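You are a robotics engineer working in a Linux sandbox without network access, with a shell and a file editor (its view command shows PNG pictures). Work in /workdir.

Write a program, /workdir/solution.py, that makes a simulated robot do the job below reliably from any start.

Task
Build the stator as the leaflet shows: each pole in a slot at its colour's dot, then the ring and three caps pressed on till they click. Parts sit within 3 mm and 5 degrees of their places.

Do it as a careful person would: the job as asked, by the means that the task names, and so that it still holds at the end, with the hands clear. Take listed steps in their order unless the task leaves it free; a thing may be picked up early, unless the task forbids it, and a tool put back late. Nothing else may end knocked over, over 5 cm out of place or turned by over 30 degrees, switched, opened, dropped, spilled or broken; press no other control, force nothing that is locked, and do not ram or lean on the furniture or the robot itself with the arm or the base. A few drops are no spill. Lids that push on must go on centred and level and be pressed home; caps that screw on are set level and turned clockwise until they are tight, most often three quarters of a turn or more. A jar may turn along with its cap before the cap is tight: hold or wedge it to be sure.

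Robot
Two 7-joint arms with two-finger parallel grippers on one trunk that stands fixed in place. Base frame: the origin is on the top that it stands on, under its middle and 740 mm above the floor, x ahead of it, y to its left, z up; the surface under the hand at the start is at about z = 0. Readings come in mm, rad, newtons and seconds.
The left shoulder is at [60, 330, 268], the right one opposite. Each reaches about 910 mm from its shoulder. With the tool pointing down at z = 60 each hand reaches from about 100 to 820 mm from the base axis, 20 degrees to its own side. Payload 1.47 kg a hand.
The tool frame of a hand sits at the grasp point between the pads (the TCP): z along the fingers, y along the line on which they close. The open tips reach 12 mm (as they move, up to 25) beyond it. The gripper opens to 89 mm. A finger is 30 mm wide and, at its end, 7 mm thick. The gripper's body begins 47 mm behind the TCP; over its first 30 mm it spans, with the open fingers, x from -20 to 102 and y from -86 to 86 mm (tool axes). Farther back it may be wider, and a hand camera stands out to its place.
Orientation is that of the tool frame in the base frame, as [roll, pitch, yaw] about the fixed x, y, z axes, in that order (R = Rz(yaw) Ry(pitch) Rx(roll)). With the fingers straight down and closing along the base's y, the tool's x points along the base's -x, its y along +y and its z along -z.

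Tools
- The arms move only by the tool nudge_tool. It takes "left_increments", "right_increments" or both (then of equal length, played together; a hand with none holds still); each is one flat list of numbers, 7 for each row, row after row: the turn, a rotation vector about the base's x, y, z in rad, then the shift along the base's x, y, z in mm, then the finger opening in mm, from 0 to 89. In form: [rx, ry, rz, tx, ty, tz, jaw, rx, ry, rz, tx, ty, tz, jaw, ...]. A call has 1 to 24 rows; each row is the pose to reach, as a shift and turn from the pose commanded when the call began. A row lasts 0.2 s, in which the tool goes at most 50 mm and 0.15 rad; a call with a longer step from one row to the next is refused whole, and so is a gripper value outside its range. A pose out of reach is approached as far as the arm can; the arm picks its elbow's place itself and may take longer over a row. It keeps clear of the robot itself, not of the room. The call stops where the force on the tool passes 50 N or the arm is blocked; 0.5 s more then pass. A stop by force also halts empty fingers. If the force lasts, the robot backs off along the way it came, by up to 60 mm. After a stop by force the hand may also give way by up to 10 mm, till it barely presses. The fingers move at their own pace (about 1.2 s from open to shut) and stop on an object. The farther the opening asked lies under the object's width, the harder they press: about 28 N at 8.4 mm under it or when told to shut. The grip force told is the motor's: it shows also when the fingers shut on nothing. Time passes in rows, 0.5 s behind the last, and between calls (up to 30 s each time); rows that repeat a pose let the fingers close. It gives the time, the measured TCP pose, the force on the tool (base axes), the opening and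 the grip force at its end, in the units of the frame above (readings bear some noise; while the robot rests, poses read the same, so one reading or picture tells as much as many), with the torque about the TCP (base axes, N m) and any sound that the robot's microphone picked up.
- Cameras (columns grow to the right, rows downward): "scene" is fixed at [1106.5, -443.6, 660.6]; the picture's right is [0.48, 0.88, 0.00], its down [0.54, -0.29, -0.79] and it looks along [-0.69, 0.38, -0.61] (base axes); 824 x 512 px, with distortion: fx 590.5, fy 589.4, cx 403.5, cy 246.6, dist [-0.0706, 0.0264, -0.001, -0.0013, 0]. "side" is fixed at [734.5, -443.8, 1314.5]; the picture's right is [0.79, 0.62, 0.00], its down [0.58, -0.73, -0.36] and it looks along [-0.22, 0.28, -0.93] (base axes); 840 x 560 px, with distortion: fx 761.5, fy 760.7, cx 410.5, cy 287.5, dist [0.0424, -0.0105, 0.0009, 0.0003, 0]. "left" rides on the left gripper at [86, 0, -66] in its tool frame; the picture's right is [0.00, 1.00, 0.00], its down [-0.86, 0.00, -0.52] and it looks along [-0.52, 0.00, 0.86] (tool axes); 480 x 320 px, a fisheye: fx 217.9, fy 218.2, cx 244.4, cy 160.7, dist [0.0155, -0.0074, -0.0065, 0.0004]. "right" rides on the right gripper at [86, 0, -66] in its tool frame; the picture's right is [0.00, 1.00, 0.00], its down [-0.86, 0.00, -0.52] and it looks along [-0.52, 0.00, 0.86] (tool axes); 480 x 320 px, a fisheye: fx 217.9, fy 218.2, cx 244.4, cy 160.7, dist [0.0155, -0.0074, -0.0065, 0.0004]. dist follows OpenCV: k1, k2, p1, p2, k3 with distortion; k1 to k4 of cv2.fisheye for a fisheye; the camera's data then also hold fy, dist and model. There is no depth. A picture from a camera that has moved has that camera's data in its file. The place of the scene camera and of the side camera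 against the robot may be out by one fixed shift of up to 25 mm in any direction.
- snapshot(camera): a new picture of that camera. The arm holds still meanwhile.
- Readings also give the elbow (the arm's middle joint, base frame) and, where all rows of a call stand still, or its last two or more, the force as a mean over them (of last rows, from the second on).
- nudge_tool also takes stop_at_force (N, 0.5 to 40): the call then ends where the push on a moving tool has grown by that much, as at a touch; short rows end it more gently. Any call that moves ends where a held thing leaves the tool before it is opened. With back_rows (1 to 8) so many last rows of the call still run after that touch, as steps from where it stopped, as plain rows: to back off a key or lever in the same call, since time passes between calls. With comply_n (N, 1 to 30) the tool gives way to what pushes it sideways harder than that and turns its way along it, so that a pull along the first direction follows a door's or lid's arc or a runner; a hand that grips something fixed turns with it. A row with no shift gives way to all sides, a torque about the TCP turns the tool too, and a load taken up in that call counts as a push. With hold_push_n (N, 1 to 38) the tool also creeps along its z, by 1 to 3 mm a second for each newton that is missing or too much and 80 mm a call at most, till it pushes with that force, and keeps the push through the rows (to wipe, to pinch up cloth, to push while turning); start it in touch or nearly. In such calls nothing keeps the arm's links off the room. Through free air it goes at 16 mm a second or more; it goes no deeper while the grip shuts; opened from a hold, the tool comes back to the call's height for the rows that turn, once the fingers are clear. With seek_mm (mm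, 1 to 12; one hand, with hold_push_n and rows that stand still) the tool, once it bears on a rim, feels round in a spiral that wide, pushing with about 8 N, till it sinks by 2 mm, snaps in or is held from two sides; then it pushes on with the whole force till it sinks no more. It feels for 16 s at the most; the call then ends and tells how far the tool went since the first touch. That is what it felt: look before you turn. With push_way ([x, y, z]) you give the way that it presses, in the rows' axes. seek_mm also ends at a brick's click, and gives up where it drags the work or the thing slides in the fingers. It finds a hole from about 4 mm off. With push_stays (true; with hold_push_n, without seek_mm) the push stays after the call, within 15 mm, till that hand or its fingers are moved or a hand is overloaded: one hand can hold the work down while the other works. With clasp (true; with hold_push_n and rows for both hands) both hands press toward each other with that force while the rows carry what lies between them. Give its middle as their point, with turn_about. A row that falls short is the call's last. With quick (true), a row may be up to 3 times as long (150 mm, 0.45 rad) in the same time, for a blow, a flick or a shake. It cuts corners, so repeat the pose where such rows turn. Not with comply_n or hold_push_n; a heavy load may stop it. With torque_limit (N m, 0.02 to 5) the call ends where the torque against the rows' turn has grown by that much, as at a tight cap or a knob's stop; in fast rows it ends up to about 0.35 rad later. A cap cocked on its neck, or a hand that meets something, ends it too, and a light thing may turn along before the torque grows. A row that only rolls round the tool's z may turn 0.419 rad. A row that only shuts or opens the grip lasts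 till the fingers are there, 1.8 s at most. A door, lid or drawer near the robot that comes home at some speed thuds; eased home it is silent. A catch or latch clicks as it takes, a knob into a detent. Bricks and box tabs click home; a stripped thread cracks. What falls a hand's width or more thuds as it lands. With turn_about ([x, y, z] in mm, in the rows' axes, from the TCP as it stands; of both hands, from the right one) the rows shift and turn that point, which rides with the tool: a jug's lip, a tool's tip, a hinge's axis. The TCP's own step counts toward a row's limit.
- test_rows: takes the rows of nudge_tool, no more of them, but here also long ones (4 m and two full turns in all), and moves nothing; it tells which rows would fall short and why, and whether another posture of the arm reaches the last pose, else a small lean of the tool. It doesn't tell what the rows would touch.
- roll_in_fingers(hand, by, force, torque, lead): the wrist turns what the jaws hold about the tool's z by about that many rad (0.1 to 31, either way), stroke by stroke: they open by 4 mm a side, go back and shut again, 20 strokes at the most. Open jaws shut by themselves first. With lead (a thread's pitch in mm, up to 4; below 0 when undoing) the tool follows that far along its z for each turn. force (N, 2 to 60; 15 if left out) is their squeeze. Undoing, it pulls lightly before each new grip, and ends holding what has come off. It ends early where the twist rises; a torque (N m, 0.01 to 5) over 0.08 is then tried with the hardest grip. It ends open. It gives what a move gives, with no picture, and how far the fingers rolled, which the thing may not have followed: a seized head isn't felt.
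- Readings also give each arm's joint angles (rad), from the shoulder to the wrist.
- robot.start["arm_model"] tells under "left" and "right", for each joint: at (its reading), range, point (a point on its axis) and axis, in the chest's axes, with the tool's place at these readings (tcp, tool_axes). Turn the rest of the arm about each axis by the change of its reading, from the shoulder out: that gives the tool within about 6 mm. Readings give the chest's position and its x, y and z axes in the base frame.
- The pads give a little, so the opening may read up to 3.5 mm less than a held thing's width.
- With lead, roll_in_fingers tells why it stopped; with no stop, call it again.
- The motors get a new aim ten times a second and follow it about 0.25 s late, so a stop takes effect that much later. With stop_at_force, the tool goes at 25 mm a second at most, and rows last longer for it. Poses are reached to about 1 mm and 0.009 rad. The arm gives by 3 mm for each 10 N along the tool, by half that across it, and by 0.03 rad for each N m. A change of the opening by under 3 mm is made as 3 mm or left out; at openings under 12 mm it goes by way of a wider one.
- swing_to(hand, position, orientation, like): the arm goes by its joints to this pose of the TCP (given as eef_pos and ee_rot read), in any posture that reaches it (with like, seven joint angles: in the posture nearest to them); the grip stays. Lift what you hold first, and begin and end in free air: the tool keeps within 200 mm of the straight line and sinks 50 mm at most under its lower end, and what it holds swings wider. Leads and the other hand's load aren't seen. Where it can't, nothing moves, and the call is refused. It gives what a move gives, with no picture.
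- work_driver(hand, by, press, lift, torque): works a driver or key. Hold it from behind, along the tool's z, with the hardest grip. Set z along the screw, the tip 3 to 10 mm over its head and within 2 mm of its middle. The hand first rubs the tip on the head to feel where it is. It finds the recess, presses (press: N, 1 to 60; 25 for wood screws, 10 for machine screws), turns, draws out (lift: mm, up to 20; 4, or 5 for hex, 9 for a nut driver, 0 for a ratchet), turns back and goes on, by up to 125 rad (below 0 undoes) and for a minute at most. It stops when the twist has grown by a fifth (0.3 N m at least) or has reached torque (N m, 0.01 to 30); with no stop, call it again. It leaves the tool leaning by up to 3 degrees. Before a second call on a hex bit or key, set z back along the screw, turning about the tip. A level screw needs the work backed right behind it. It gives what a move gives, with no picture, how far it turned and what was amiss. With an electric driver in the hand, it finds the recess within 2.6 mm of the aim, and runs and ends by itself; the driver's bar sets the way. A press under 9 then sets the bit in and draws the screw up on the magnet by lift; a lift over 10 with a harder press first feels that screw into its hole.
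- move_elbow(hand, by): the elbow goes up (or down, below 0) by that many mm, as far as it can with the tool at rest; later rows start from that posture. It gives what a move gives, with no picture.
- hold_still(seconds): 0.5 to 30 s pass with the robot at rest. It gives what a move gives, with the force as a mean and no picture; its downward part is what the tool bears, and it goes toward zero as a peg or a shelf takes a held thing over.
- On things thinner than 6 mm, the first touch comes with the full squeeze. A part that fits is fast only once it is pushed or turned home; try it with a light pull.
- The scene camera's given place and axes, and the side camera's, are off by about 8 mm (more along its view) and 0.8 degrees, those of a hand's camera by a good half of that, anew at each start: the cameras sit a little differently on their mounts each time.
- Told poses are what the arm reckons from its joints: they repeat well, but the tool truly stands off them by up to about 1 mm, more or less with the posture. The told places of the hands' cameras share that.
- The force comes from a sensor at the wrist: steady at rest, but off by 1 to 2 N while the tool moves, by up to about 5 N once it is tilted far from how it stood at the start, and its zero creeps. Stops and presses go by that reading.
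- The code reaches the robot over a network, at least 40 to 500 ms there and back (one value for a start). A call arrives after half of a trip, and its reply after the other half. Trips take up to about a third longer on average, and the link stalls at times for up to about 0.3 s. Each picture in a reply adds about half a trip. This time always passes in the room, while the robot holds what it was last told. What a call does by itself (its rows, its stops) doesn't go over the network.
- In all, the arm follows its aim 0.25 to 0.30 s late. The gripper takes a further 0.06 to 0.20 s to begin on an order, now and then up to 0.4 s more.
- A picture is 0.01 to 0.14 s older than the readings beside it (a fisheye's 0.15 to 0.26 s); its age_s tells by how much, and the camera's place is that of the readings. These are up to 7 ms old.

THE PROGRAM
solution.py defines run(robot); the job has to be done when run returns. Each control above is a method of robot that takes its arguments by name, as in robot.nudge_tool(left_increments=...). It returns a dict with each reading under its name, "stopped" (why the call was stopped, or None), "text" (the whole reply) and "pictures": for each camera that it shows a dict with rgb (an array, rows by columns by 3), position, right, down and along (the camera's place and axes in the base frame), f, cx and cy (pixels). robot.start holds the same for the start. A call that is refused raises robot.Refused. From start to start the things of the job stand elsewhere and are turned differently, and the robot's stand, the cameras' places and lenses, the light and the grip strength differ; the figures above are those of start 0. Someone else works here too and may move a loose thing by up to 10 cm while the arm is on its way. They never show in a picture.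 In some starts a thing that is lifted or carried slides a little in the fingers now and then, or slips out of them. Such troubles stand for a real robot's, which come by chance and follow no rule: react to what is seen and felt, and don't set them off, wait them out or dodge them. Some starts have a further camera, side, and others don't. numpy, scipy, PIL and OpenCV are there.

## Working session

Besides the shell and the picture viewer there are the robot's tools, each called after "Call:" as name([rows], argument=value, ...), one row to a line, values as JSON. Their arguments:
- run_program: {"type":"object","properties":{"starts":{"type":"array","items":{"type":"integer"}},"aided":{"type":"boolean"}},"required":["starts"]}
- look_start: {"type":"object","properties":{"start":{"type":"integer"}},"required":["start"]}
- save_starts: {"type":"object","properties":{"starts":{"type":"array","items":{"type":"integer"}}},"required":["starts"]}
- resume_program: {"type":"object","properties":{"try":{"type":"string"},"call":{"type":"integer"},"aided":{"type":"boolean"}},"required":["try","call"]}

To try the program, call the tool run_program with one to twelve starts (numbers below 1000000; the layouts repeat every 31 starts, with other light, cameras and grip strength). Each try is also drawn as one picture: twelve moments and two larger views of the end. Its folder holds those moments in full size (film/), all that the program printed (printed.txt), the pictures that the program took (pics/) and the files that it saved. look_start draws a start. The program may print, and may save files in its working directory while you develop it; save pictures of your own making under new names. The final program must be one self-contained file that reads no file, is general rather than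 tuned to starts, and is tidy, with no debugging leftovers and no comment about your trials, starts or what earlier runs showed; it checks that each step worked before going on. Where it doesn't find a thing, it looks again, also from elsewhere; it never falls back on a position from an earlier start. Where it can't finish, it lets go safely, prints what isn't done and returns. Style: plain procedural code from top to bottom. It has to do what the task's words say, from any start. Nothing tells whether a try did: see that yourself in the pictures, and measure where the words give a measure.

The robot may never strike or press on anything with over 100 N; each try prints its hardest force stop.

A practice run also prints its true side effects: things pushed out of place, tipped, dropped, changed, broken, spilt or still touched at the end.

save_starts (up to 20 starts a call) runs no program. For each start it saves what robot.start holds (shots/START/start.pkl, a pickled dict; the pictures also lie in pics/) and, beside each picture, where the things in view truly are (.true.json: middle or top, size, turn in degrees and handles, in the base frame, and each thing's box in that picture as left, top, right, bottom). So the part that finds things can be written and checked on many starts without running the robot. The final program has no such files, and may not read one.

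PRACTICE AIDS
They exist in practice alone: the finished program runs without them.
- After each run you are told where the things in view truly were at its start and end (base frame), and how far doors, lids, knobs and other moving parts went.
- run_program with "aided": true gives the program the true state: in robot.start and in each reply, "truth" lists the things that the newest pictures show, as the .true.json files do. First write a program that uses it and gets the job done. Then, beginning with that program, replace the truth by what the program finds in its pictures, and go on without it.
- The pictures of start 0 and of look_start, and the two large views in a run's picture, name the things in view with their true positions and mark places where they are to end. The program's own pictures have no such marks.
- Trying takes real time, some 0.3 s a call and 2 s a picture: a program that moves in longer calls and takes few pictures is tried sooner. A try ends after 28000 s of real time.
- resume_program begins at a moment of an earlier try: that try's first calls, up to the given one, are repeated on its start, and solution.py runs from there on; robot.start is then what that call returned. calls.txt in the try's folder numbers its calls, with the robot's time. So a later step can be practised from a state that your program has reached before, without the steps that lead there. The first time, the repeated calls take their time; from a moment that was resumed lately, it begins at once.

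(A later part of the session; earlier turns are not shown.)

```bash
cd /workdir; cat src/10_head.py src/20_camera.py src/25_parts.py src/30_arm.py src/40_room.py
```

```text
"""Builds the stator: nine poles into their slots, then the ring, then three caps.

Lengths are in mm, angles in rad, forces in N; poses are given in the base frame.
"""
from types import SimpleNamespace

import cv2
import numpy as np
from scipy.optimize import least_squares
from scipy.spatial.transform import Rotation

HANDS = ("left", "right")
UP = np.array([0.0, 0.0, 1.0])

S = SimpleNamespace()  # what is known of the robot and the table; filled by run()


class Setback(Exception):
    """A step did not work out; the caller looks again and tries anew."""


# ---------------------------------------------------------------- geometry

def rot_z(a):
    c, s = np.cos(a), np.sin(a)
    o = np.zeros_like(c)
    return np.stack([c, -s, o, s, c, o, o, o, o + 1], -1).reshape(np.shape(a) + (3, 3))


def rot_y(a):
    c, s = np.cos(a), np.sin(a)
    o = np.zeros_like(c)
    return np.stack([c, o, s, o, o + 1, o, -s, o, c], -1).reshape(np.shape(a) + (3, 3))


def rot(vector):
    return Rotation.from_rotvec(vector).as_matrix()


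def rotvec(matrix):
    return Rotation.from_matrix(matrix).as_rotvec()


def wrap(a):
    return (a + np.pi) % (2 * np.pi) - np.pi


def norm(v):
    return np.linalg.norm(v, axis=-1)


def heading(a):
    return np.stack([np.cos(a), np.sin(a), np.zeros_like(a, float)], -1)


def azimuth(v):
    return np.arctan2(v[..., 1], v[..., 0])


def at_height(p, z):
    return np.array([p[0], p[1], z], float)


def pointing_down(yaw, tilt=0.0):
    """Tool axes with the camera's side towards `yaw`; a tilt above 0 raises that side."""
    return rot_z(yaw) @ np.diag([1.0, -1.0, -1.0]) @ rot_y(tilt)


# ---------------------------------------------------------------- cameras

def camera_of(picture):
    u, _, vt = np.linalg.svd(np.array([picture["right"], picture["down"], picture["along"]], float))
    return SimpleNamespace(origin=np.array(picture["position"], float), axes=u @ vt, rgb=picture["rgb"],
                           focal=np.array([picture["f"], picture.get("fy", picture["f"])]),
                           centre=np.array([picture["cx"], picture["cy"]]),
                           k=np.array(picture.get("dist", np.zeros(5)), float),
                           fisheye=picture.get("model") == "fisheye")


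def remounted(cam, error):
    """The camera shifted by error[:3] along its own axes and turned by error[3:]."""
    return SimpleNamespace(**{**vars(cam), "origin": cam.origin + error[:3] @ cam.axes,
                              "axes": rot(error[3:]) @ cam.axes})


def distort(cam, x, y):
    k, r2 = cam.k, x * x + y * y
    if cam.fisheye:
        s = 1 + r2 * (k[0] + r2 * (k[1] + r2 * (k[2] + r2 * k[3])))
        return np.stack([x * s, y * s], -1)
    s = 1 + r2 * (k[0] + r2 * (k[1] + r2 * k[4]))
    return np.stack([x * s + 2 * k[2] * x * y + k[3] * (r2 + 2 * x * x),
                     y * s + 2 * k[3] * x * y + k[2] * (r2 + 2 * y * y)], -1)


def project(cam, points):
    """Pixels of the points; far outside the picture for those out of the lens's field."""
    x, y, z = np.moveaxis((points - cam.origin) @ cam.axes.T, -1, 0)
    side = np.maximum(np.hypot(x, y), 1e-9)
    angle = np.arctan2(side, z)
    scale = (angle if cam.fisheye else np.tan(angle)) / side
    pixels = distort(cam, x * scale, y * scale) * cam.focal + cam.centre
    return np.where((angle < (1.4 if cam.fisheye else 0.9))[..., None], pixels, -1000.0)


def rays(cam, pixels):
    seen = (pixels - cam.centre) / cam.focal
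    xy = seen
    for _ in range(6):
        xy = xy + seen - distort(cam, xy[..., 0], xy[..., 1])
    side = np.maximum(norm(xy), 1e-9)[..., None]
    angle = side if cam.fisheye else np.arctan(side)
    return np.concatenate([xy / side * np.sin(angle), np.cos(angle)], -1) @ cam.axes


def on_level(cam, pixels, z):
    """Where the pixels' rays meet the level plane at height z."""
    v = rays(cam, pixels)
    return cam.origin + v * (z - cam.origin[2]) / np.minimum(v[..., 2:], -1e-3)


def look_up(cam, image, points):
    """Values of an image of this camera at the points (rows by columns by 3); 0 outside it."""
    return cv2.remap(image, project(cam, points).astype(np.float32), None, cv2.INTER_LINEAR)


# ---------------------------------------------------------------- the parts

COLOURS = ("red", "yellow", "blue")
MATERIALS = ("plastic", "steel", "coil", "black", "brass", "white", "hole")
PLATE_TOP, DOT_CIRCLE, DOT_RADIUS = 12.0, 67.0, 4.75
POLE_CIRCLE, POLE_SEAT, RING_SEAT, CAP_SEAT = 41.9, 31.0, 56.5, 69.5
STUD_CIRCLE, STUD_ANGLES = 19.1, np.radians([60, 180, 300])


def circle(radius, corners, x=0.0, y=0.0):
    return radius * heading(np.arange(corners) * 2 * np.pi / corners)[:, :2] + (x, y)


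def wedge(x0, half0, x1, half1):
    return np.array([(x0, -half0), (x1, -half1), (x1, half1), (x0, half0)], float)


def face(outline, z, material, facing=1):
    return [(np.c_[outline, np.full(len(outline), z)][::facing], material)]


def prism(outline, bottom, top, material, sides=None):
    walls = [(np.array([(*a, bottom), (*b, bottom), (*b, top), (*a, top)]), sides or material)
             for a, b in zip(outline, np.roll(outline, -1, 0))]
    return walls + face(outline, top, material) + face(outline, bottom, material, -1)


def make_shape(pieces, stack_axis, rests, mark):
    """A part of convex pieces that lie in a row along one axis. It can rest with any of `rests` pointing down."""
    faces = [item for piece in pieces for item in piece]
    corners = np.vstack([outline for outline, _ in faces])
    spans = [(min(o[:, stack_axis].min() for o, _ in piece), max(o[:, stack_axis].max() for o, _ in piece))
             for piece in pieces for _ in piece]
    # A mark is a face of the material `mark` that lies on an end face of its piece.
    marks, first = [], 1
    for piece in pieces:
        top = next(k for k, (outline, _) in enumerate(piece) if np.ptp(outline[:, 2]) == 0)
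        marks += [(first + k, first + top + int(outline[0, 2] < 0)) for k, (outline, material) in enumerate(piece)
                  if k > top + 1 and material == mark]
        first += len(piece)
    return SimpleNamespace(marks=marks, corners=corners, cuts=np.cumsum([0] + [len(outline) for outline, _ in faces]),
                           normals=np.array([np.cross(o[1] - o[0], o[2] - o[1]) for o, _ in faces]),
                           materials=np.array([-1] + [MATERIALS.index(material) for _, material in faces]),
                           stack_axis=stack_axis, spans=np.array(spans), radius=norm(corners).max(),
                           rests=np.array(rests, float) / norm(np.array(rests, float))[:, None])


# Each part's frame lies in its middle, z up as fitted. A pole's x points outwards, the ring's at its keyway.
BOBBIN = [prism(wedge(-10.85, 9.8, -8.7, 9.8), -19, 17.1, "plastic"),
          prism(wedge(-8.7, 8.8, 10.8, 12.8), -18.6, 17.1, "plastic", "coil")
          + face(circle(1.6, 6, 7.2, 6.1), 18, "steel") + face(circle(1.6, 6, 7.2, -6.1), 18, "steel"),
          prism(wedge(10.8, 14.7, 13.3, 14.7), -19, 17.1, "plastic")]
SHOE = np.array([(13.3, -17.5), (16, -18.5), (17.8, -9), (18.4, 0), (17.8, 9), (16, 18.5), (13.3, 17.5)])
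POLE = make_shape(BOBBIN + [prism(wedge(-18.5, 5, -10.85, 2.5), -13, 11, "steel"), prism(SHOE, -13, 11, "steel")], 0,
                  [(0, 0, -1), (0, 0, 1), (-0.29, 1, 0), (-0.29, -1, 0), (-1, 0, 0), (1, 0, 0)], "steel")
RING = make_shape([prism(circle(29.8, 24), -14, -12.5, "black") + face(circle(9.1, 16), -14, "hole", -1),
                   prism(circle(25.9, 24), -12.5, 3, "black") + face(circle(9.1, 16), 3, "hole")
                   + face(wedge(8, 3.4, 13, 3.4), 3, "hole") + face(wedge(15, 0.1, 24.1, 4.1), 3, "white")]
                  + [prism(circle(2.8, 8, *STUD_CIRCLE * heading(a)[:2]), 3, 12.5, "brass") for a in STUD_ANGLES], 2,
                  [(0, 0, -1), (0, 0, 1), (1, 0, 0.2)], "white")
CAP = make_shape([prism(circle(6.5, 16), -9, 9, "white") + face(circle(3.2, 10), -9, "hole", -1)], 2,
                 [(0, 0, -1), (0, 0, 1), (1, 0, 0)], "hole")
GIRTH, HALF_HEIGHT = {"cap": 7, "ring": 30}, {"cap": 9, "ring": 13}
SHAPES = {"red": POLE, "yellow": POLE, "blue": POLE, "ring": RING, "cap": CAP}


def resting(shape, down, xy, yaw, level=0.0):
    """Place and axes of a part that rests on a level surface with its direction `down` pointing down."""
    axis = np.cross(down, -UP) + (1e-9, 0, 0)
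    R = rot_z(yaw) @ rot(axis / norm(axis) * np.arccos(-down[2]))
    return at_height(xy, level + (shape.corners @ down).max()), R


# ---------------------------------------------------------------- the arms

SHOULDER = {"left": np.array([60.0, 330.0, 268.0]), "right": np.array([60.0, -330.0, 268.0])}
JOINT_SIGN = {"left": np.array([-1, 1, -1, 1, -1, 1, -1]), "right": np.ones(7)}
JOINT_LOW = np.array([-3.054, -2.024, -3.054, -0.052, -3.054, -1.658, -3.054])
JOINT_HIGH = np.array([3.054, 2.059, 3.054, 3.159, 3.054, 3.106, 3.054])
UPPER_ARM = np.array([52.5, 0.0, 293.0])
FOREARM = np.array([-77.5, 0.0, 342.5])
WRIST_TO_TCP = np.array([-76.0, 0.0, 246.8])
HALF_TURN = np.diag([-1.0, -1.0, 1.0])


def link_frames(hand, q):
    """Origin and axes of each link from the upper arm out; the last are the tool's."""
    q = np.moveaxis(q * JOINT_SIGN[hand], -1, 0)
    r2 = rot_z(q[0]) @ rot_y(q[1])
    r3 = r2 @ rot_z(q[2])
    r4 = r3 @ rot_y(q[3])
    r5 = r4 @ rot_z(q[4])
    r6 = r5 @ rot_y(q[5])
    elbow = SHOULDER[hand] + r3 @ UPPER_ARM
    wrist = elbow + r4 @ FOREARM
    return [(SHOULDER[hand] + 0 * elbow, r2), (elbow, r3), (elbow, r4), (wrist, r5), (wrist, r6),
            (wrist + r6 @ WRIST_TO_TCP, r6 @ rot_z(q[6]) @ HALF_TURN)]


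def postures(hand, p, R):
    """Joint angles that put the tool at p with axes R, for a fine row of angles of the last joint."""
    q7 = np.linspace(-3, 3, 241)
    r6 = R @ HALF_TURN @ rot_z(-q7)
    span = p - r6 @ WRIST_TO_TCP - SHOULDER[hand]
    bend = (norm(span) ** 2 - UPPER_ARM @ UPPER_ARM - FOREARM @ FOREARM) / (2 * norm(UPPER_ARM) * norm(FOREARM))
    q4 = np.arctan2(*UPPER_ARM[::2]) - np.arctan2(*FOREARM[::2]) + np.arccos(np.clip(bend, -1, 1))
    span4, span6 = rot_y(-q4) @ UPPER_ARM + FOREARM, np.einsum("nij,ni->nj", r6, span)
    sine = -span6[:, 1] / span4[:, 0]
    real = (abs(bend) < 1) & (abs(sine) < 1)
    found = []
    for q5 in (np.arcsin(np.clip(sine, -1, 1)), np.pi - np.arcsin(np.clip(sine, -1, 1))):
        q6 = np.arctan2(span4[:, 0] * np.cos(q5), span4[:, 2]) - np.arctan2(span6[:, 0], span6[:, 2])
        r3 = r6 @ rot_y(-q6) @ rot_z(-q5) @ rot_y(-q4)
        for s in (1, -1):
            q = np.stack([np.arctan2(s * r3[:, 1, 2], s * r3[:, 0, 2]), s * np.arccos(np.clip(r3[:, 2, 2], -1, 1)),
                          np.arctan2(s * r3[:, 2, 1], -s * r3[:, 2, 0]), q4, wrap(q5), wrap(q6), q7], 1)
            q = q * JOINT_SIGN[hand]
            found.append(q[real & (q > JOINT_LOW).all(1) & (q < JOINT_HIGH).all(1)])
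    return np.vstack(found)


# ---------------------------------------------------------------- the room

CELL = 5.0
GRID = np.stack(np.meshgrid(np.arange(-300, 1200, CELL), np.arange(-900, 1000, CELL), [0.0], indexing="ij"), -1)[:, :, 0]
LEAFLET_HALF_WIDTH, LEAFLET_HEIGHT, LEAFLET_DEPTH, LEAFLET_LEAN = 212.0, 268.0, 195.0, 0.56
BIN_HEIGHT = 110.0


def on_grid(values, points):
    index = np.round((points[..., :2] - GRID[0, 0, :2]) / CELL).astype(int)
    return values[np.clip(index[..., 0], 0, len(GRID) - 1), np.clip(index[..., 1], 0, GRID.shape[1] - 1)]


def disc(radius):
    return cv2.getStructuringElement(cv2.MORPH_ELLIPSE, (2 * int(radius) + 1,) * 2)


def near_robot(points, reach=70):
    """Whether the points lie close to the foot of an arm or of the mast."""
    return np.min([norm((points - foot)[..., :2]) for foot in (np.zeros(3), *SHOULDER.values())], 0) < reach


def mat_mask(rgb):
    """Pixels that show the green mat, lit or in shadow."""
    r, g, b = np.moveaxis(np.log(cv2.GaussianBlur(np.float32(rgb), (0, 0), 0.7) + 6), -1, 0)
    greenish = (g - r > 0.13) & (g - b > 0.06)
    if greenish.sum() < 100:
        return greenish
    return (g - r > 0.55 * np.median((g - r)[greenish])) & (g - b > 0.4 * np.median((g - b)[greenish]))


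def map_room(cams, workplace):
    """Finds the mat, the leaflet, the partition and the bins. A point seen against the mat is free."""
    levels = (0, 50, 100, 150)
    free, paper, bright, seen = np.zeros((4, len(levels)) + GRID.shape[:2])
    for cam in cams:
        mat, high, low = mat_mask(cam.rgb), cam.rgb.max(2), cam.rgb.min(2)
        layers = np.float32(np.dstack([mat, low > np.median(cam.rgb[..., 1]) * 0.9,
                                       (high > 50) & (low < 0.35 * high) & ~mat, high > 50]))
        for i, z in enumerate(levels):
            found = look_up(cam, layers, GRID + z * UP)
            free[i] = np.maximum(free[i], found[..., 0])
            paper[i] += found[..., 1]
            bright[i] += found[..., 2]
            seen[i] += found[..., 3]
    paper, bright = paper / np.maximum(seen, 1), bright / np.maximum(seen, 1)
    pieces = cv2.connectedComponents(cv2.morphologyEx(np.uint8(free[0] > 0.5), cv2.MORPH_CLOSE, disc(2)))[1]
    mat = pieces == np.argmax(np.bincount(pieces[pieces > 0]))
    S.to_mat = cv2.distanceTransform(np.uint8(~mat), cv2.DIST_L2, 5) * CELL
    S.mat_depth = cv2.distanceTransform(np.uint8(mat), cv2.DIST_L2, 5) * CELL
    bins = cv2.morphologyEx(np.uint8((bright[0] > 0.5) & ~mat), cv2.MORPH_OPEN, disc(8))
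    S.to_bins = np.minimum(cv2.distanceTransform(1 - bins, cv2.DIST_L2, 5), 1000) * CELL

    # The leaflet: a leaning board of paper that faces the workplace, with free room before its foot and beside it.
    rim = GRID[(S.to_mat > 0) & (S.to_mat < 2 * CELL) & (norm(GRID - workplace) < 700)]
    best = -np.inf
    for yaw in np.radians(np.arange(0, 360, 3)):
        back, along = heading(yaw), heading(yaw + np.pi / 2)
        foot = rim[(rim - workplace) @ back > 0.5 * norm(rim - workplace)]
        across = np.linspace(-1, 1, 9)[:, None] * (LEAFLET_HALF_WIDTH - 12) * along
        beside = np.array([[-1], [1]]) * (LEAFLET_HALF_WIDTH + 10) * along
        score = on_grid(free[0], foot[:, None] + across - 10 * back).sum(1)
        for z, is_free, is_board in zip(levels, free, paper - free):
            board = foot[:, None] + (z * LEAFLET_LEAN + 10) * back
            score += (3 if z else 6) * on_grid(is_free, board + beside).sum(1) + on_grid(is_board, board + across).sum(1)
        if len(foot) and score.max() > best:
            best, S.leaflet = score.max(), (foot[np.argmax(score)], rot_z(yaw))

    # The partition: the longest straight edge of the mat behind the leaflet.
    normals = heading(azimuth(S.leaflet[1][:, 0]) + np.radians(np.arange(-35, 35.1, 0.5)))
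    reach = GRID[mat] @ normals.T
    edge = np.percentile(reach, 99.8, axis=0)
    k = np.argmax((reach > edge - 15).sum(0))
    S.wall = (normals[k], edge[k])
```

```bash
cd /workdir; cat src/50_motion.py src/60_vision.py
```

```text
# ---------------------------------------------------------------- keeping clear

# Balls (x, y, z, radius) that wrap each link in its own frame.
LINK_BALLS = [
    [(0, 65, 0, 52), (0, -65, 0, 52), (0, 50, 90, 48), (0, -50, 90, 48), (0, 0, 170, 52)],
    [(-35, 25, -65, 48), (-35, -25, -65, 48), (0, 45, 0, 50), (0, -45, 0, 50)],
    [(-65, 25, 65, 46), (-65, -25, 65, 46), (-77, 0, 135, 46), (-77, 0, 190, 46)],
    [(0, 45, -90, 42), (0, -45, -90, 42), (0, 60, 0, 44), (0, -60, 0, 44)],
    [(-20, 0, 10, 50), (-76, 0, 5, 48), (-76, 0, 55, 45)],
    [(0, 0, -145, 46), (0, 24, -88, 40), (0, -24, -88, 40), (-40, 0, -102, 32), (55, 0, -100, 22), (86, 0, -74, 25)],
]
SHOULDER_BALLS, UPPER_BALLS, WRIST_BALLS, BODY_BALLS = slice(0, 2), slice(0, 5), slice(13, None), slice(2, 26)
MAST_BALLS = np.array([(-10, 0, 30, 50), (50, 0, 105, 27), (10, 0, 105, 34), (-40, 0, 105, 34), (-90, 0, 105, 34)]
                      + [(-0.25 * (z - 100), 0, z, 28) for z in range(150, 1000, 35)], float)
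COLUMN_BALLS = {hand: np.array([(*SHOULDER[hand][:2], z, 66 if z < 20 else 53) for z in range(-15, 290, 42)])
                for hand in HANDS}
TRANSIT_FLOOR, HOVER = 86.0, 160.0
STRAIGHT_WRIST = 0.4  # no swing should start or end with the sixth joint bent less than this
EASY = 12.0  # a posture that costs more than this is avoided


def other_hand(hand):
    return HANDS[1 - HANDS.index(hand)]


def tip_reach(opening):
    """How far the finger tips reach beyond the TCP at this opening."""
    return np.interp(opening, [0, 13, 25, 40, 50, 60, 89], [24.2, 24.9, 24.9, 23.9, 22.6, 20.8, 12.0])


def finger_balls(opening):
    half, tip = opening / 2, tip_reach(opening)
    return [(x, side * (half + y), tip - z, r) for side in (-1, 1)
            for x, y, z, r in ((-9, 4, 8, 7), (9, 4, 8, 7), (0, 10, 32, 17), (0, 18, 68, 24))]


def arm_balls(hand, q, opening):
    """Balls round the arm, its fingers and what they hold, for postures q."""
    held = S.held[hand]
    tool = LINK_BALLS[-1] + finger_balls(opening) + ([(*held.p, SHAPES[held.kind].radius)] if held else [])
    balls = []
    for (origin, axes), local in zip(link_frames(hand, q), LINK_BALLS[:-1] + [tool]):
        local = np.array(local, float)
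        centres = origin[..., None, :] + local[:, :3] @ np.swapaxes(axes, -1, -2)
        balls.append(np.concatenate([centres, np.broadcast_to(local[:, 3:], centres.shape[:-1] + (1,))], -1))
    return np.concatenate(balls, -2)


def distance_to(things, points):
    """Distance of the points from the nearest of the things, which are upright cylinders (x, y, radius, height)."""
    things = np.reshape(things, (-1, 4))
    beside = norm(points[..., None, :2] - things[:, :2]) - things[:, 2]
    return np.hypot(np.maximum(beside, 0), np.maximum(points[..., 2:] - things[:, 3], 0)).min(-1, initial=np.inf)


def gap_between(a, b):
    gaps = norm(a[..., :, None, :3] - b[..., None, :, :3]) - a[..., :, None, 3] - b[..., None, :, 3]
    return gaps.min((-2, -1))


def clearance(hand, q, opening, floor=-np.inf, things=()):
    """Spare room round the arm in postures q."""
    balls = arm_balls(hand, q, opening)
    centres, radii = balls[..., SHOULDER_BALLS.stop:, :3], balls[..., SHOULDER_BALLS.stop:, 3]
    z = centres[..., 2]
    back, along, _ = np.moveaxis((centres - S.leaflet[0]) @ S.leaflet[1], -1, 0)
    before = (z * LEAFLET_LEAN - back) / np.hypot(1, LEAFLET_LEAN)
    outside = [np.maximum(before, back - LEAFLET_DEPTH), abs(along) - LEAFLET_HALF_WIDTH - 5]
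    gaps = [np.maximum(norm(np.maximum(np.stack(outside, -1), 0)), z - LEAFLET_HEIGHT) - 12,
            S.wall[1] - centres @ S.wall[0] - 10, z - floor,
            np.maximum(on_grid(S.to_bins, centres) - 20, z - BIN_HEIGHT), distance_to(things, centres)]
    wrist = balls[..., WRIST_BALLS, :]
    return np.min([(np.min(gaps, 0) - radii).min(-1), gap_between(wrist, balls[..., UPPER_BALLS, :]),
                   gap_between(balls, np.vstack([MAST_BALLS, COLUMN_BALLS[other_hand(hand)]])),
                   gap_between(wrist, COLUMN_BALLS[hand]),
                   (balls[..., BODY_BALLS, 2] - balls[..., BODY_BALLS, 3]).min(-1)], 0)


def strain(q):
    """Grows as a posture nears a joint's limit, a straight elbow or a straight wrist."""
    spare = np.minimum(q - JOINT_LOW, JOINT_HIGH - q)
    return (30 * np.maximum(0, np.array([0.3, 0.3, 0.3, 0.15, 0.3, 0.2, 0.65]) - spare).sum(-1)
            + 6 * np.maximum(0, 1.1 - q[..., 3]) + 20 * np.maximum(0, STRAIGHT_WRIST - abs(q[..., 5])))


def station(hand, p, R, opening, things=(), start=None):
    """The best posture over the pose p, R from which the tool can go straight down to it, and its cost."""
    rise = max(HOVER - p[2], 0)
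    low, high = postures(hand, p, R), postures(hand, p + rise * UP, R)
    if not len(low) or not len(high):
        return None, np.inf
    elbows = [link_frames(hand, q)[1][0] for q in (low, high)]
    apart = norm(high[:, None] - low) + norm(elbows[1][:, None] - elbows[0]) / 100
    low = low[np.argmin(apart, 1)]
    start = joints(hand) if start is None else start
    cost = (strain(high) + strain(low) + 0.4 * norm(high - start) - elbows[1][:, 2] / 60 + 10
            + 4 * (high[:, 5] < 0) + np.where(apart.min(1) < 0.5 + rise / 60, 0, np.inf))
    for refused in S.refused[hand]:
        cost += 4 * np.exp(-norm((high - refused)[:, :6]) ** 2 / 0.3)
    best = np.argsort(cost)[:120:2]
    room = np.min([clearance(hand, q[best], opening, things=things) for q in (low, (low + high) / 2, high)], 0)
    cost = cost[best] + np.where(room > 0, 0.1 * np.maximum(0, 35 - room), np.inf)
    return high[best[np.argmin(cost)]], cost.min()


def steps_between(a, b):
    return np.linspace(a, b, int(norm(b - a) / 0.05) + 2)


def find_way(hand, start, goal):
    """Postures that lead from start to goal with straight joint moves between them, or None."""
    other = other_hand(hand)
    other_balls = arm_balls(other, joints(other), S.jaw[other])

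    def room(q):
        p, R = link_frames(hand, q)[-1]
        limits = [clearance(hand, q, S.jaw[hand], TRANSIT_FLOOR), 520 - p[..., 2], -100 * R[..., 2, 2] - 50,
                  gap_between(arm_balls(hand, q, S.jaw[hand]), other_balls) - 10]
        return np.stack(limits + [150 - on_grid(S.to_mat, p)], -1)

    if room(goal)[3] < 0:
        return None
    needed = np.minimum(room(np.array([start, goal])).min(0) - 3, 4)

    def is_free(a, b):
        return (room(steps_between(a, b)) > needed).all()

    if is_free(start, goal):
        return [goal]
    # Grow a tree of free moves from each end until they meet.
    trees = [[[start]], [[goal]]]
    for turn in range(600):
        grown, waiting = trees[turn % 2], trees[1 - turn % 2]
        tries = start + (goal - start) * S.random.random((40, 1)) + S.random.normal(0, min(0.3 + turn / 150, 1.2), (40, 7))
        tries = np.clip(tries, JOINT_LOW + 0.15, JOINT_HIGH - 0.15)
        tries = tries[(room(tries) > needed).all(1) & (tries[:, 3] > 0.6)]
        if not len(tries):
            continue
        branch = min(grown, key=lambda way: norm(way[-1] - tries[0]))
        via = branch[-1] + (tries[0] - branch[-1]) * min(1, 1.2 / norm(tries[0] - branch[-1]))
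        if abs(via[5]) < STRAIGHT_WRIST or not is_free(branch[-1], via):
            continue
        grown.append(branch + [via])
        facing = min(waiting, key=lambda way: norm(way[-1] - via))
        if is_free(via, facing[-1]):
            way = (grown[-1] + facing[::-1])[::-1 if turn % 2 else 1]
            short = [0]
            while short[-1] < len(way) - 1:
                short.append(next(k for k in range(len(way) - 1, 0, -1)
                                  if k == short[-1] + 1 or is_free(way[short[-1]], way[k])))
            return [way[k] for k in short[1:]]
    return None


# ---------------------------------------------------------------- moving

def joints(hand):
    return np.array(S.reply[hand + "_joint angles"])


def tool_pose(hand):
    return np.array(S.reply[hand + "_eef_pos"], float), Rotation.from_euler("xyz", S.reply[hand + "_ee_rot"]).as_matrix()


def width(hand):
    return S.reply[hand + "_width"]


def take_reply(hand, reply, p, R, settled):
    """Notes the readings of a move and the pose that is commanded after it."""
    stop = reply["stopped"] or ""
    S.reply, S.settled = reply, settled and not stop
    S.aim[hand] = tool_pose(hand) if stop else (p, R)
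    if stop and "as much as was asked" not in stop:
        raise Setback(stop)
    return bool(stop)


def swing(hand, q):
    p, R = link_frames(hand, q)[-1]
    try:
        reply = S.robot.swing_to(hand=hand, position=p.tolist(), like=q.tolist(),
                                 orientation=Rotation.from_matrix(R).as_euler("xyz").tolist())
    except S.robot.Refused as refusal:
        S.refused[hand].append(q)
        raise Setback(f"the {hand} arm cannot swing there ({refusal})")
    take_reply(hand, reply, p, R, False)


def step_aside(hand, busy):
    """Takes the arm to a resting pose well away from the balls `busy`."""
    options = []
    for yaw in np.radians(np.arange(-120, 121, 15)):
        for reach in (260, 380):
            q, cost = station(hand, at_height(SHOULDER[hand] + reach * heading(yaw), 340), pointing_down(yaw), S.jaw[hand])
            if np.isfinite(cost):
                options.append((cost - min(gap_between(arm_balls(hand, q, S.jaw[hand]), busy), 200) / 10, q))
    for _, q in sorted(options, key=lambda option: option[0])[:4]:
        try:
            return travel(hand, q, make_room=False)
        except Setback as setback:
            print(f"Making room: {setback}.")


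def travel(hand, goal, make_room=True):
    """Goes to the posture on a way that is clear of the room, in swings short enough to keep to it."""
    other = other_hand(hand)
    busy = arm_balls(hand, np.linspace(joints(hand), goal, 6), S.jaw[hand]).reshape(-1, 4)
    if make_room and gap_between(arm_balls(other, joints(other), S.jaw[other]), busy) < 70:
        step_aside(other, busy)
    way = find_way(hand, joints(hand), goal)
    if way is None:
        raise Setback(f"there is no free way for the {hand} arm")
    for a, b in zip([joints(hand)] + way, way):
        for q in np.linspace(a, b, int(norm((b - a)[:6])) + 2)[1:-1]:
            if abs(q[5]) > STRAIGHT_WRIST:
                swing(hand, q)
        swing(hand, b)


def move(hand, p, R=None, step=25.0, settle=2, **options):
    """Takes the tool straight to the pose; tells whether the touch asked for in the options ended the move."""
    p0, R0 = S.aim[hand]
    R = R0 if R is None else R
    turn = rotvec(R @ R0.T)
    count = int(np.clip(np.ceil(max(norm(p - p0) / step, norm(turn) / 0.1)), 1, 24 - settle))
    rows = [[*(turn * k / count), *((p - p0) * k / count), S.jaw[hand]] for k in [*range(1, count + 1)] + [count] * settle]
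    reply = S.robot.nudge_tool(**{hand + "_increments": np.ravel(rows).tolist()}, **options)
    return take_reply(hand, reply, p, R, True)


def move_exactly(hand, p, R):
    """Moves to the pose and takes out what the arm falls short by."""
    move(hand, p, R)
    at, axes = tool_pose(hand)
    if norm(at - p) > 0.6 or norm(rotvec(R @ axes.T)) > 0.008:
        move(hand, 2 * p - at, R @ axes.T @ R)


def rise_to(hand, z):
    p = S.aim[hand][0]
    if p[2] < z - 1:
        move(hand, at_height(p, z))


def set_jaw(hand, opening):
    if S.jaw[hand] != min(opening, 89):
        S.jaw[hand] = float(min(opening, 89))
        move(hand, S.aim[hand][0], settle=1)


def rest():
    S.reply, S.settled = S.robot.hold_still(seconds=0.5), True


# ---------------------------------------------------------------- seeing

def lens_mask(cam):
    """Pixels inside the lens's picture circle."""
    lit = cv2.findNonZero(cv2.morphologyEx(np.uint8(cam.rgb.max(2) > 12), cv2.MORPH_OPEN, disc(1)))
    return cv2.erode(cv2.fillConvexPoly(np.zeros(cam.rgb.shape[:2], np.uint8), cv2.convexHull(lit), 1), disc(2)) > 0


def finger_mask(cam, p, R, opening):
    """Pixels that the fingers of a tool at p, R cover."""
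    mask, half, tip = np.zeros(cam.rgb.shape[:2], np.uint8), opening / 2, tip_reach(opening)
    for x, inner, outer, back, front in ((16, 0, 9, 42, -1), (16, 2, 15, 50, 10), (13, 3, 26, 75, 36), (13, 10, 60, 95, 60)):
        for side in (-1, 1):
            block = np.array([(a, side * (half + b), tip - c) for a in (-x, x) for b in (inner, outer) for c in (back, front)])
            pixels = project(cam, p + block @ R.T)
            cv2.fillConvexPoly(mask, cv2.convexHull(np.int32(np.round(pixels[pixels[:, 0] > -1000]))), 1)
    return mask > 0


def take_picture(name):
    """A new picture; `valid` marks the pixels that show the room."""
    if not S.settled:
        rest()
    cam = camera_of(S.robot.snapshot(camera=name)["pictures"][name])
    cam.valid = lens_mask(cam)
    if name in HANDS:
        cam = remounted(cam, S.mount[name])
        cam.valid &= ~finger_mask(cam, *tool_pose(name), width(name))
    return cam


def colour_masks(rgb):
    """Pixels that look like each of the three colours of the poles and dots."""
    r, g, b = np.moveaxis(np.log(np.maximum(rgb, 0) + np.float32(8)), -1, 0)
    return {"red": (r - g > 0.38) & (r - b > 0.3) & (g - b < 0.5 * (r - g)),
            "yellow": (g - b > 0.42) & (r - g > -0.1) & (r - g < 0.2 + 0.3 * (g - b)),
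            "blue": (b - r > 0.33) & (b - g > 0.15)}


def axes_towards(cam, point):
    along = (point - cam.origin) / norm(point - cam.origin)
    right = np.cross(cam.axes[1], along)
    return np.array([right / norm(right), np.cross(along, right / norm(right)), along])


def close_up(cam, point, radius):
    """An undistorted cut-out of the picture round the point, as a camera of its own."""
    distance, axes = norm(point - cam.origin), axes_towards(cam, point)
    focal = max(cam.focal[0], 24 * distance / radius)
    half = int(focal * radius / distance) + 2
    u, v = np.meshgrid(*[np.arange(-half, half + 1) / focal] * 2)
    points = cam.origin + np.stack([u, v, np.ones_like(u)], -1) @ axes
    layers = look_up(cam, np.float32(np.dstack([cam.rgb, cam.valid])), points)
    return SimpleNamespace(origin=cam.origin, axes=axes, focal=focal, half=half, pixel=distance / focal,
                           rgb=cv2.GaussianBlur(layers[..., :3], (0, 0), 0.5), valid=layers[..., 3] > 0.99)


def draw(view, shape, p, R, zoom=1):
    """An image of face numbers, 0 where the part is not, enlarged by `zoom`."""
    eye = (view.origin - p) @ R
    seen = (shape.corners - eye) @ R.T @ view.axes.T
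    pixels = np.int32(16 * ((seen[:, :2] / seen[:, 2:] * view.focal + view.half + 0.5) * zoom - 0.5))
    facing = ((eye - shape.corners[shape.cuts[:-1]]) * shape.normals).sum(1) > 0
    nearness = -abs(np.clip(eye[shape.stack_axis], *shape.spans.T) - eye[shape.stack_axis])
    image = np.zeros(((2 * view.half + 1) * zoom,) * 2, np.uint8)
    for k in np.argsort(nearness, kind="stable"):
        if facing[k]:
            cv2.fillConvexPoly(image, pixels[shape.cuts[k]:shape.cuts[k + 1]], int(k) + 1, shift=4)
    return image


def fill_in(image, known):
    """The image where it is known, smoothly carried on over the rest."""
    weight = np.float32(known)[..., None]
    total = sum(share * cv2.GaussianBlur(np.dstack([image * weight, weight]), (0, 0), sigma)
                for sigma, share in ((1.5, 1), (4, 1e-2), (15, 1e-4)))
    return total[..., :3] / (total[..., 3:] + 1e-12)


def refine_pose(view, kind, shape, p, R, freedom, unknown=None, rounds=6):
    """Moves the part till its drawing, each face in a colour of its own, fits the picture.

    The rows of `freedom` are the shifts and turns (six numbers) by which the pose may be off.
    `unknown` marks the pixels that need not be background; without it, these are the part's own.
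    """
    zoom, size = 3, view.rgb.shape[1::-1]
    x, count = np.zeros(len(freedom)), len(shape.materials)
    steps = 0.5 * view.pixel / (norm(freedom[:, :3]) + 0.7 * shape.radius * norm(freedom[:, 3:]))
    colours = np.zeros((count, 3), np.float32)

    def pose(x):
        return p + x @ freedom[:, :3], rot(x @ freedom[:, 3:]) @ R

    def paint(faces):
        fine = np.take(np.c_[colours, np.float32(np.arange(count) > 0)], faces, 0)
        coarse = cv2.resize(fine, size, interpolation=cv2.INTER_AREA)
        return cv2.GaussianBlur(coarse[..., :3] + (1 - coarse[..., 3:]) * behind, (0, 0), 0.85)

    for turn in range(rounds + 1):
        faces = draw(view, shape, *pose(x), zoom)
        part = faces[1::zoom, 1::zoom] > 0
        if turn == 0 or unknown is None:
            behind = fill_in(view.rgb, view.valid & ~(cv2.dilate(np.uint8(part), disc(2)) > 0 if unknown is None else unknown))
        areas = np.bincount(faces.ravel(), minlength=count)
        for again in range(2):
            left = view.rgb - paint(faces) if turn or again else view.rgb
            left = cv2.resize(left, faces.shape[::-1], interpolation=cv2.INTER_NEAREST).reshape(-1, 3)
            colours[1:] += (np.array([np.bincount(faces.ravel(), c, count) for c in left.T]) / np.maximum(areas, 1)).T[1:]
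        miss = (view.rgb - paint(faces)) * view.valid[..., None]
        scale = 10 + 0.2 * view.rgb.mean()
        weight = 1 / (1 + (norm(miss) / scale) ** 2)
        if turn < rounds:
            slopes = np.array([paint(draw(view, shape, *pose(x + d), zoom)) - paint(draw(view, shape, *pose(x - d), zoom))
                               for d in np.diag(steps)]) * view.valid[..., None] / (2 * steps[:, None, None, None])
            weighted = (slopes * weight[..., None]).reshape(len(x), -1) / (2 * scale) ** 2
            change = np.linalg.solve(weighted @ slopes.reshape(len(x), -1).T + np.eye(len(x)), weighted @ miss.ravel() - x)
            x += np.clip(1.5 * change, -3 * steps, 3 * steps)

    # Small marks tell apart the poses that look alike: a pole's pins, the ring's arrow, a cap's bore.
    marks = [np.clip(norm(np.log((abs(colours[k]) + 10) / (abs(colours[ground]) + 10))) / 0.25 - 1, -1, 1)
             for k, ground in shape.marks if areas[k] > 2 * zoom ** 2]
    counted = (part if unknown is None else part | unknown) & view.valid
    scores = np.take_along_axis(material_scores(view, kind), shape.materials[faces[1::zoom, 1::zoom]][..., None], 2)
    p, R = pose(x)
    return SimpleNamespace(kind=kind, p=p, R=R, marked=np.mean(marks) if marks else 0.0,
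                           misfit=(1 - weight)[counted].sum() * (view.pixel / shape.radius) ** 2 / 2,
                           likeness=scores[part].mean() if part.any() else -1.0)


def material_scores(view, kind):
    """For each material, how strongly each pixel speaks for it against the mat."""
    mat, masks = mat_mask(view.rgb), colour_masks(view.rgb)
    light = view.rgb.mean(2) / (np.median(view.rgb[mat].mean(1)) if mat.any() else 70)
    own = masks.get(kind, np.zeros_like(mat))
    pale = (light > 1.0) & ~(masks["red"] | masks["yellow"] | masks["blue"])
    scores = {"plastic": np.select([own, mat], [1.5, -1.5], 0.0), "steel": np.select([own, mat], [-0.7, -0.3], 1.0),
              "coil": np.select([own, mat], [-0.3, -0.7], 1.0), "black": np.select([mat, light < 1], [-1.0, 1.0], 0.2),
              "brass": np.select([masks["yellow"], mat], [3.0, -1.0], 0.5),
              "white": np.select([mat, pale], [-0.7, 3.0 if kind == "ring" else 1.5], 0.3),
              "hole": np.select([mat, pale], [0.0, 0.0], 1.0)}
    return np.float32(np.dstack([scores[name] for name in MATERIALS]) * view.valid[..., None])


def turn_between(kind, a, b):
    """The angle between two sets of axes of a part; a cap's turn about its own axis does not count."""
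    return np.arccos(np.clip(a[:, 2] @ b[:, 2], -1, 1)) if kind == "cap" else norm(rotvec(a @ b.T))


def doubt(fit):
    return fit.misfit - 0.1 * fit.marked - 0.2 * fit.likeness - 0.02 * fit.R[2, 2]


ON_THE_LEVEL = np.array([(8, 0, 0, 0, 0, 0), (0, 8, 0, 0, 0, 0), (0, 0, 0, 0, 0, 0.3)])


def match_part(cam, kind, spot, like=None, level=0.0, slack=18.0):
    """Tries the part near the spot in all the ways it can rest, or in those close to the axes `like`; gives the best fit."""
    shape = SHAPES[kind]
    view = close_up(cam, at_height(spot, level + 0.6 * shape.radius), shape.radius + slack)
    scores, margin = material_scores(view, kind), int(slack / view.pixel)
    guesses = []
    for rest, down in enumerate(shape.rests):
        for yaw in np.radians(np.arange(0, 1 if shape is CAP and down[2] else 360, 10)):
            p, R = resting(shape, down, spot, yaw, level)
            if like is not None and turn_between(kind, R, like) > 0.3:
                continue
            materials = shape.materials[draw(view, shape, p, R, 3)[1::3, 1::3]][margin:-margin, margin:-margin]
            fit = sum(cv2.matchTemplate(scores[..., m], np.float32(materials == m), cv2.TM_CCORR)
                      for m in set(shape.materials[1:]))
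            _, best, _, (u, v) = cv2.minMaxLoc(fit)
            ray = p - view.origin + view.pixel * ((u - margin) * view.axes[0] + (v - margin) * view.axes[1])
            guesses.append((best, rest, yaw, view.origin + ray * (p[2] - view.origin[2]) / ray[2], R))
    guesses.sort(key=lambda guess: -guess[0])
    chosen = []
    for guess in guesses:
        if guess[0] > 0.8 * guesses[0][0] and all(guess[1] != c[1] or abs(wrap(guess[2] - c[2])) > 0.45 for c in chosen):
            chosen.append(guess)
    if not chosen:
        return None
    view = close_up(cam, chosen[0][3], shape.radius + 5)
    covered = np.any([draw(view, shape, p, R) for *_, p, R in chosen[:7]], 0)
    unknown = cv2.dilate(np.uint8((cv2.dilate(np.uint8(covered), disc(2)) > 0) & ~mat_mask(view.rgb)), disc(1)) > 0
    fits = [refine_pose(view, kind, shape, p, R, ON_THE_LEVEL, unknown) for *_, p, R in chosen[:7]]
    best = min(fits, key=doubt)
    if like is None and shape is POLE:  # end for end, a pole looks much the same
        best = min(best, refine_pose(view, kind, shape, best.p, best.R * (1, -1, -1), ON_THE_LEVEL, unknown), key=doubt)
    return best if best.likeness > 0.5 and best.misfit < 0.75 else None


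def spot_parts(cam):
    """Kinds and rough places of the patches on the mat that have the colour and the size of a part."""
    rgb = cv2.GaussianBlur(np.float32(cam.rgb), (0, 0), 0.6)
    mat, masks = mat_mask(cam.rgb), colour_masks(rgb)
    light = rgb.mean(2) / fill_in(rgb, mat).mean(2).clip(10)
    tinted = masks["red"] | masks["yellow"] | masks["blue"]
    masks.update(yellow=masks["yellow"] & (light > 0.85), ring=~mat & (light < 0.9), cap=~mat & ~tinted & (light > 1.15))
    ground = np.float32(np.dstack([mat & cam.valid, cam.valid]))
    spots = []
    for kind, mask in masks.items():
        height, smallest, largest = {"cap": (11, 7, 23), "ring": (12, 36, 72)}.get(kind, (24, 11, 52))
        mask = cv2.morphologyEx(np.uint8(mask & cam.valid), cv2.MORPH_CLOSE, disc(1 if kind == "cap" else 2))
        _, labels, stats, middles = cv2.connectedComponentsWithStats(mask)
        for label in 1 + np.flatnonzero(stats[1:, 4] > 6):
            p = on_level(cam, middles[label], height)
            distance = norm(p - cam.origin)
            size, length = np.array([np.sqrt(stats[label, 4]), stats[label, 2:4].max()]) * distance / cam.focal[0]
            if not smallest < size < largest or length > 1.7 * largest or cam.origin[2] < 0.25 * distance:
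                continue
            if on_grid(S.to_mat, p) > 40 or on_grid(S.to_bins, p) < 20 or norm(p - S.centre) < 85 or near_robot(p):
                continue
            axes = axes_towards(cam, p)
            on_mat, seen = look_up(cam, ground, p + circle(SHAPES[kind].radius + 10, 24)[None] @ axes[:2]).sum((0, 1))
            crowded = any(norm(np.cross(spot.p - p, axes[2])) < 30 for spot in spots)
            if on_mat > (0.75 if kind == "cap" else 0.45) * seen and (kind in COLOURS or not crowded):
                spots.append(SimpleNamespace(kind=kind, p=p, distance=distance))
    return spots
```

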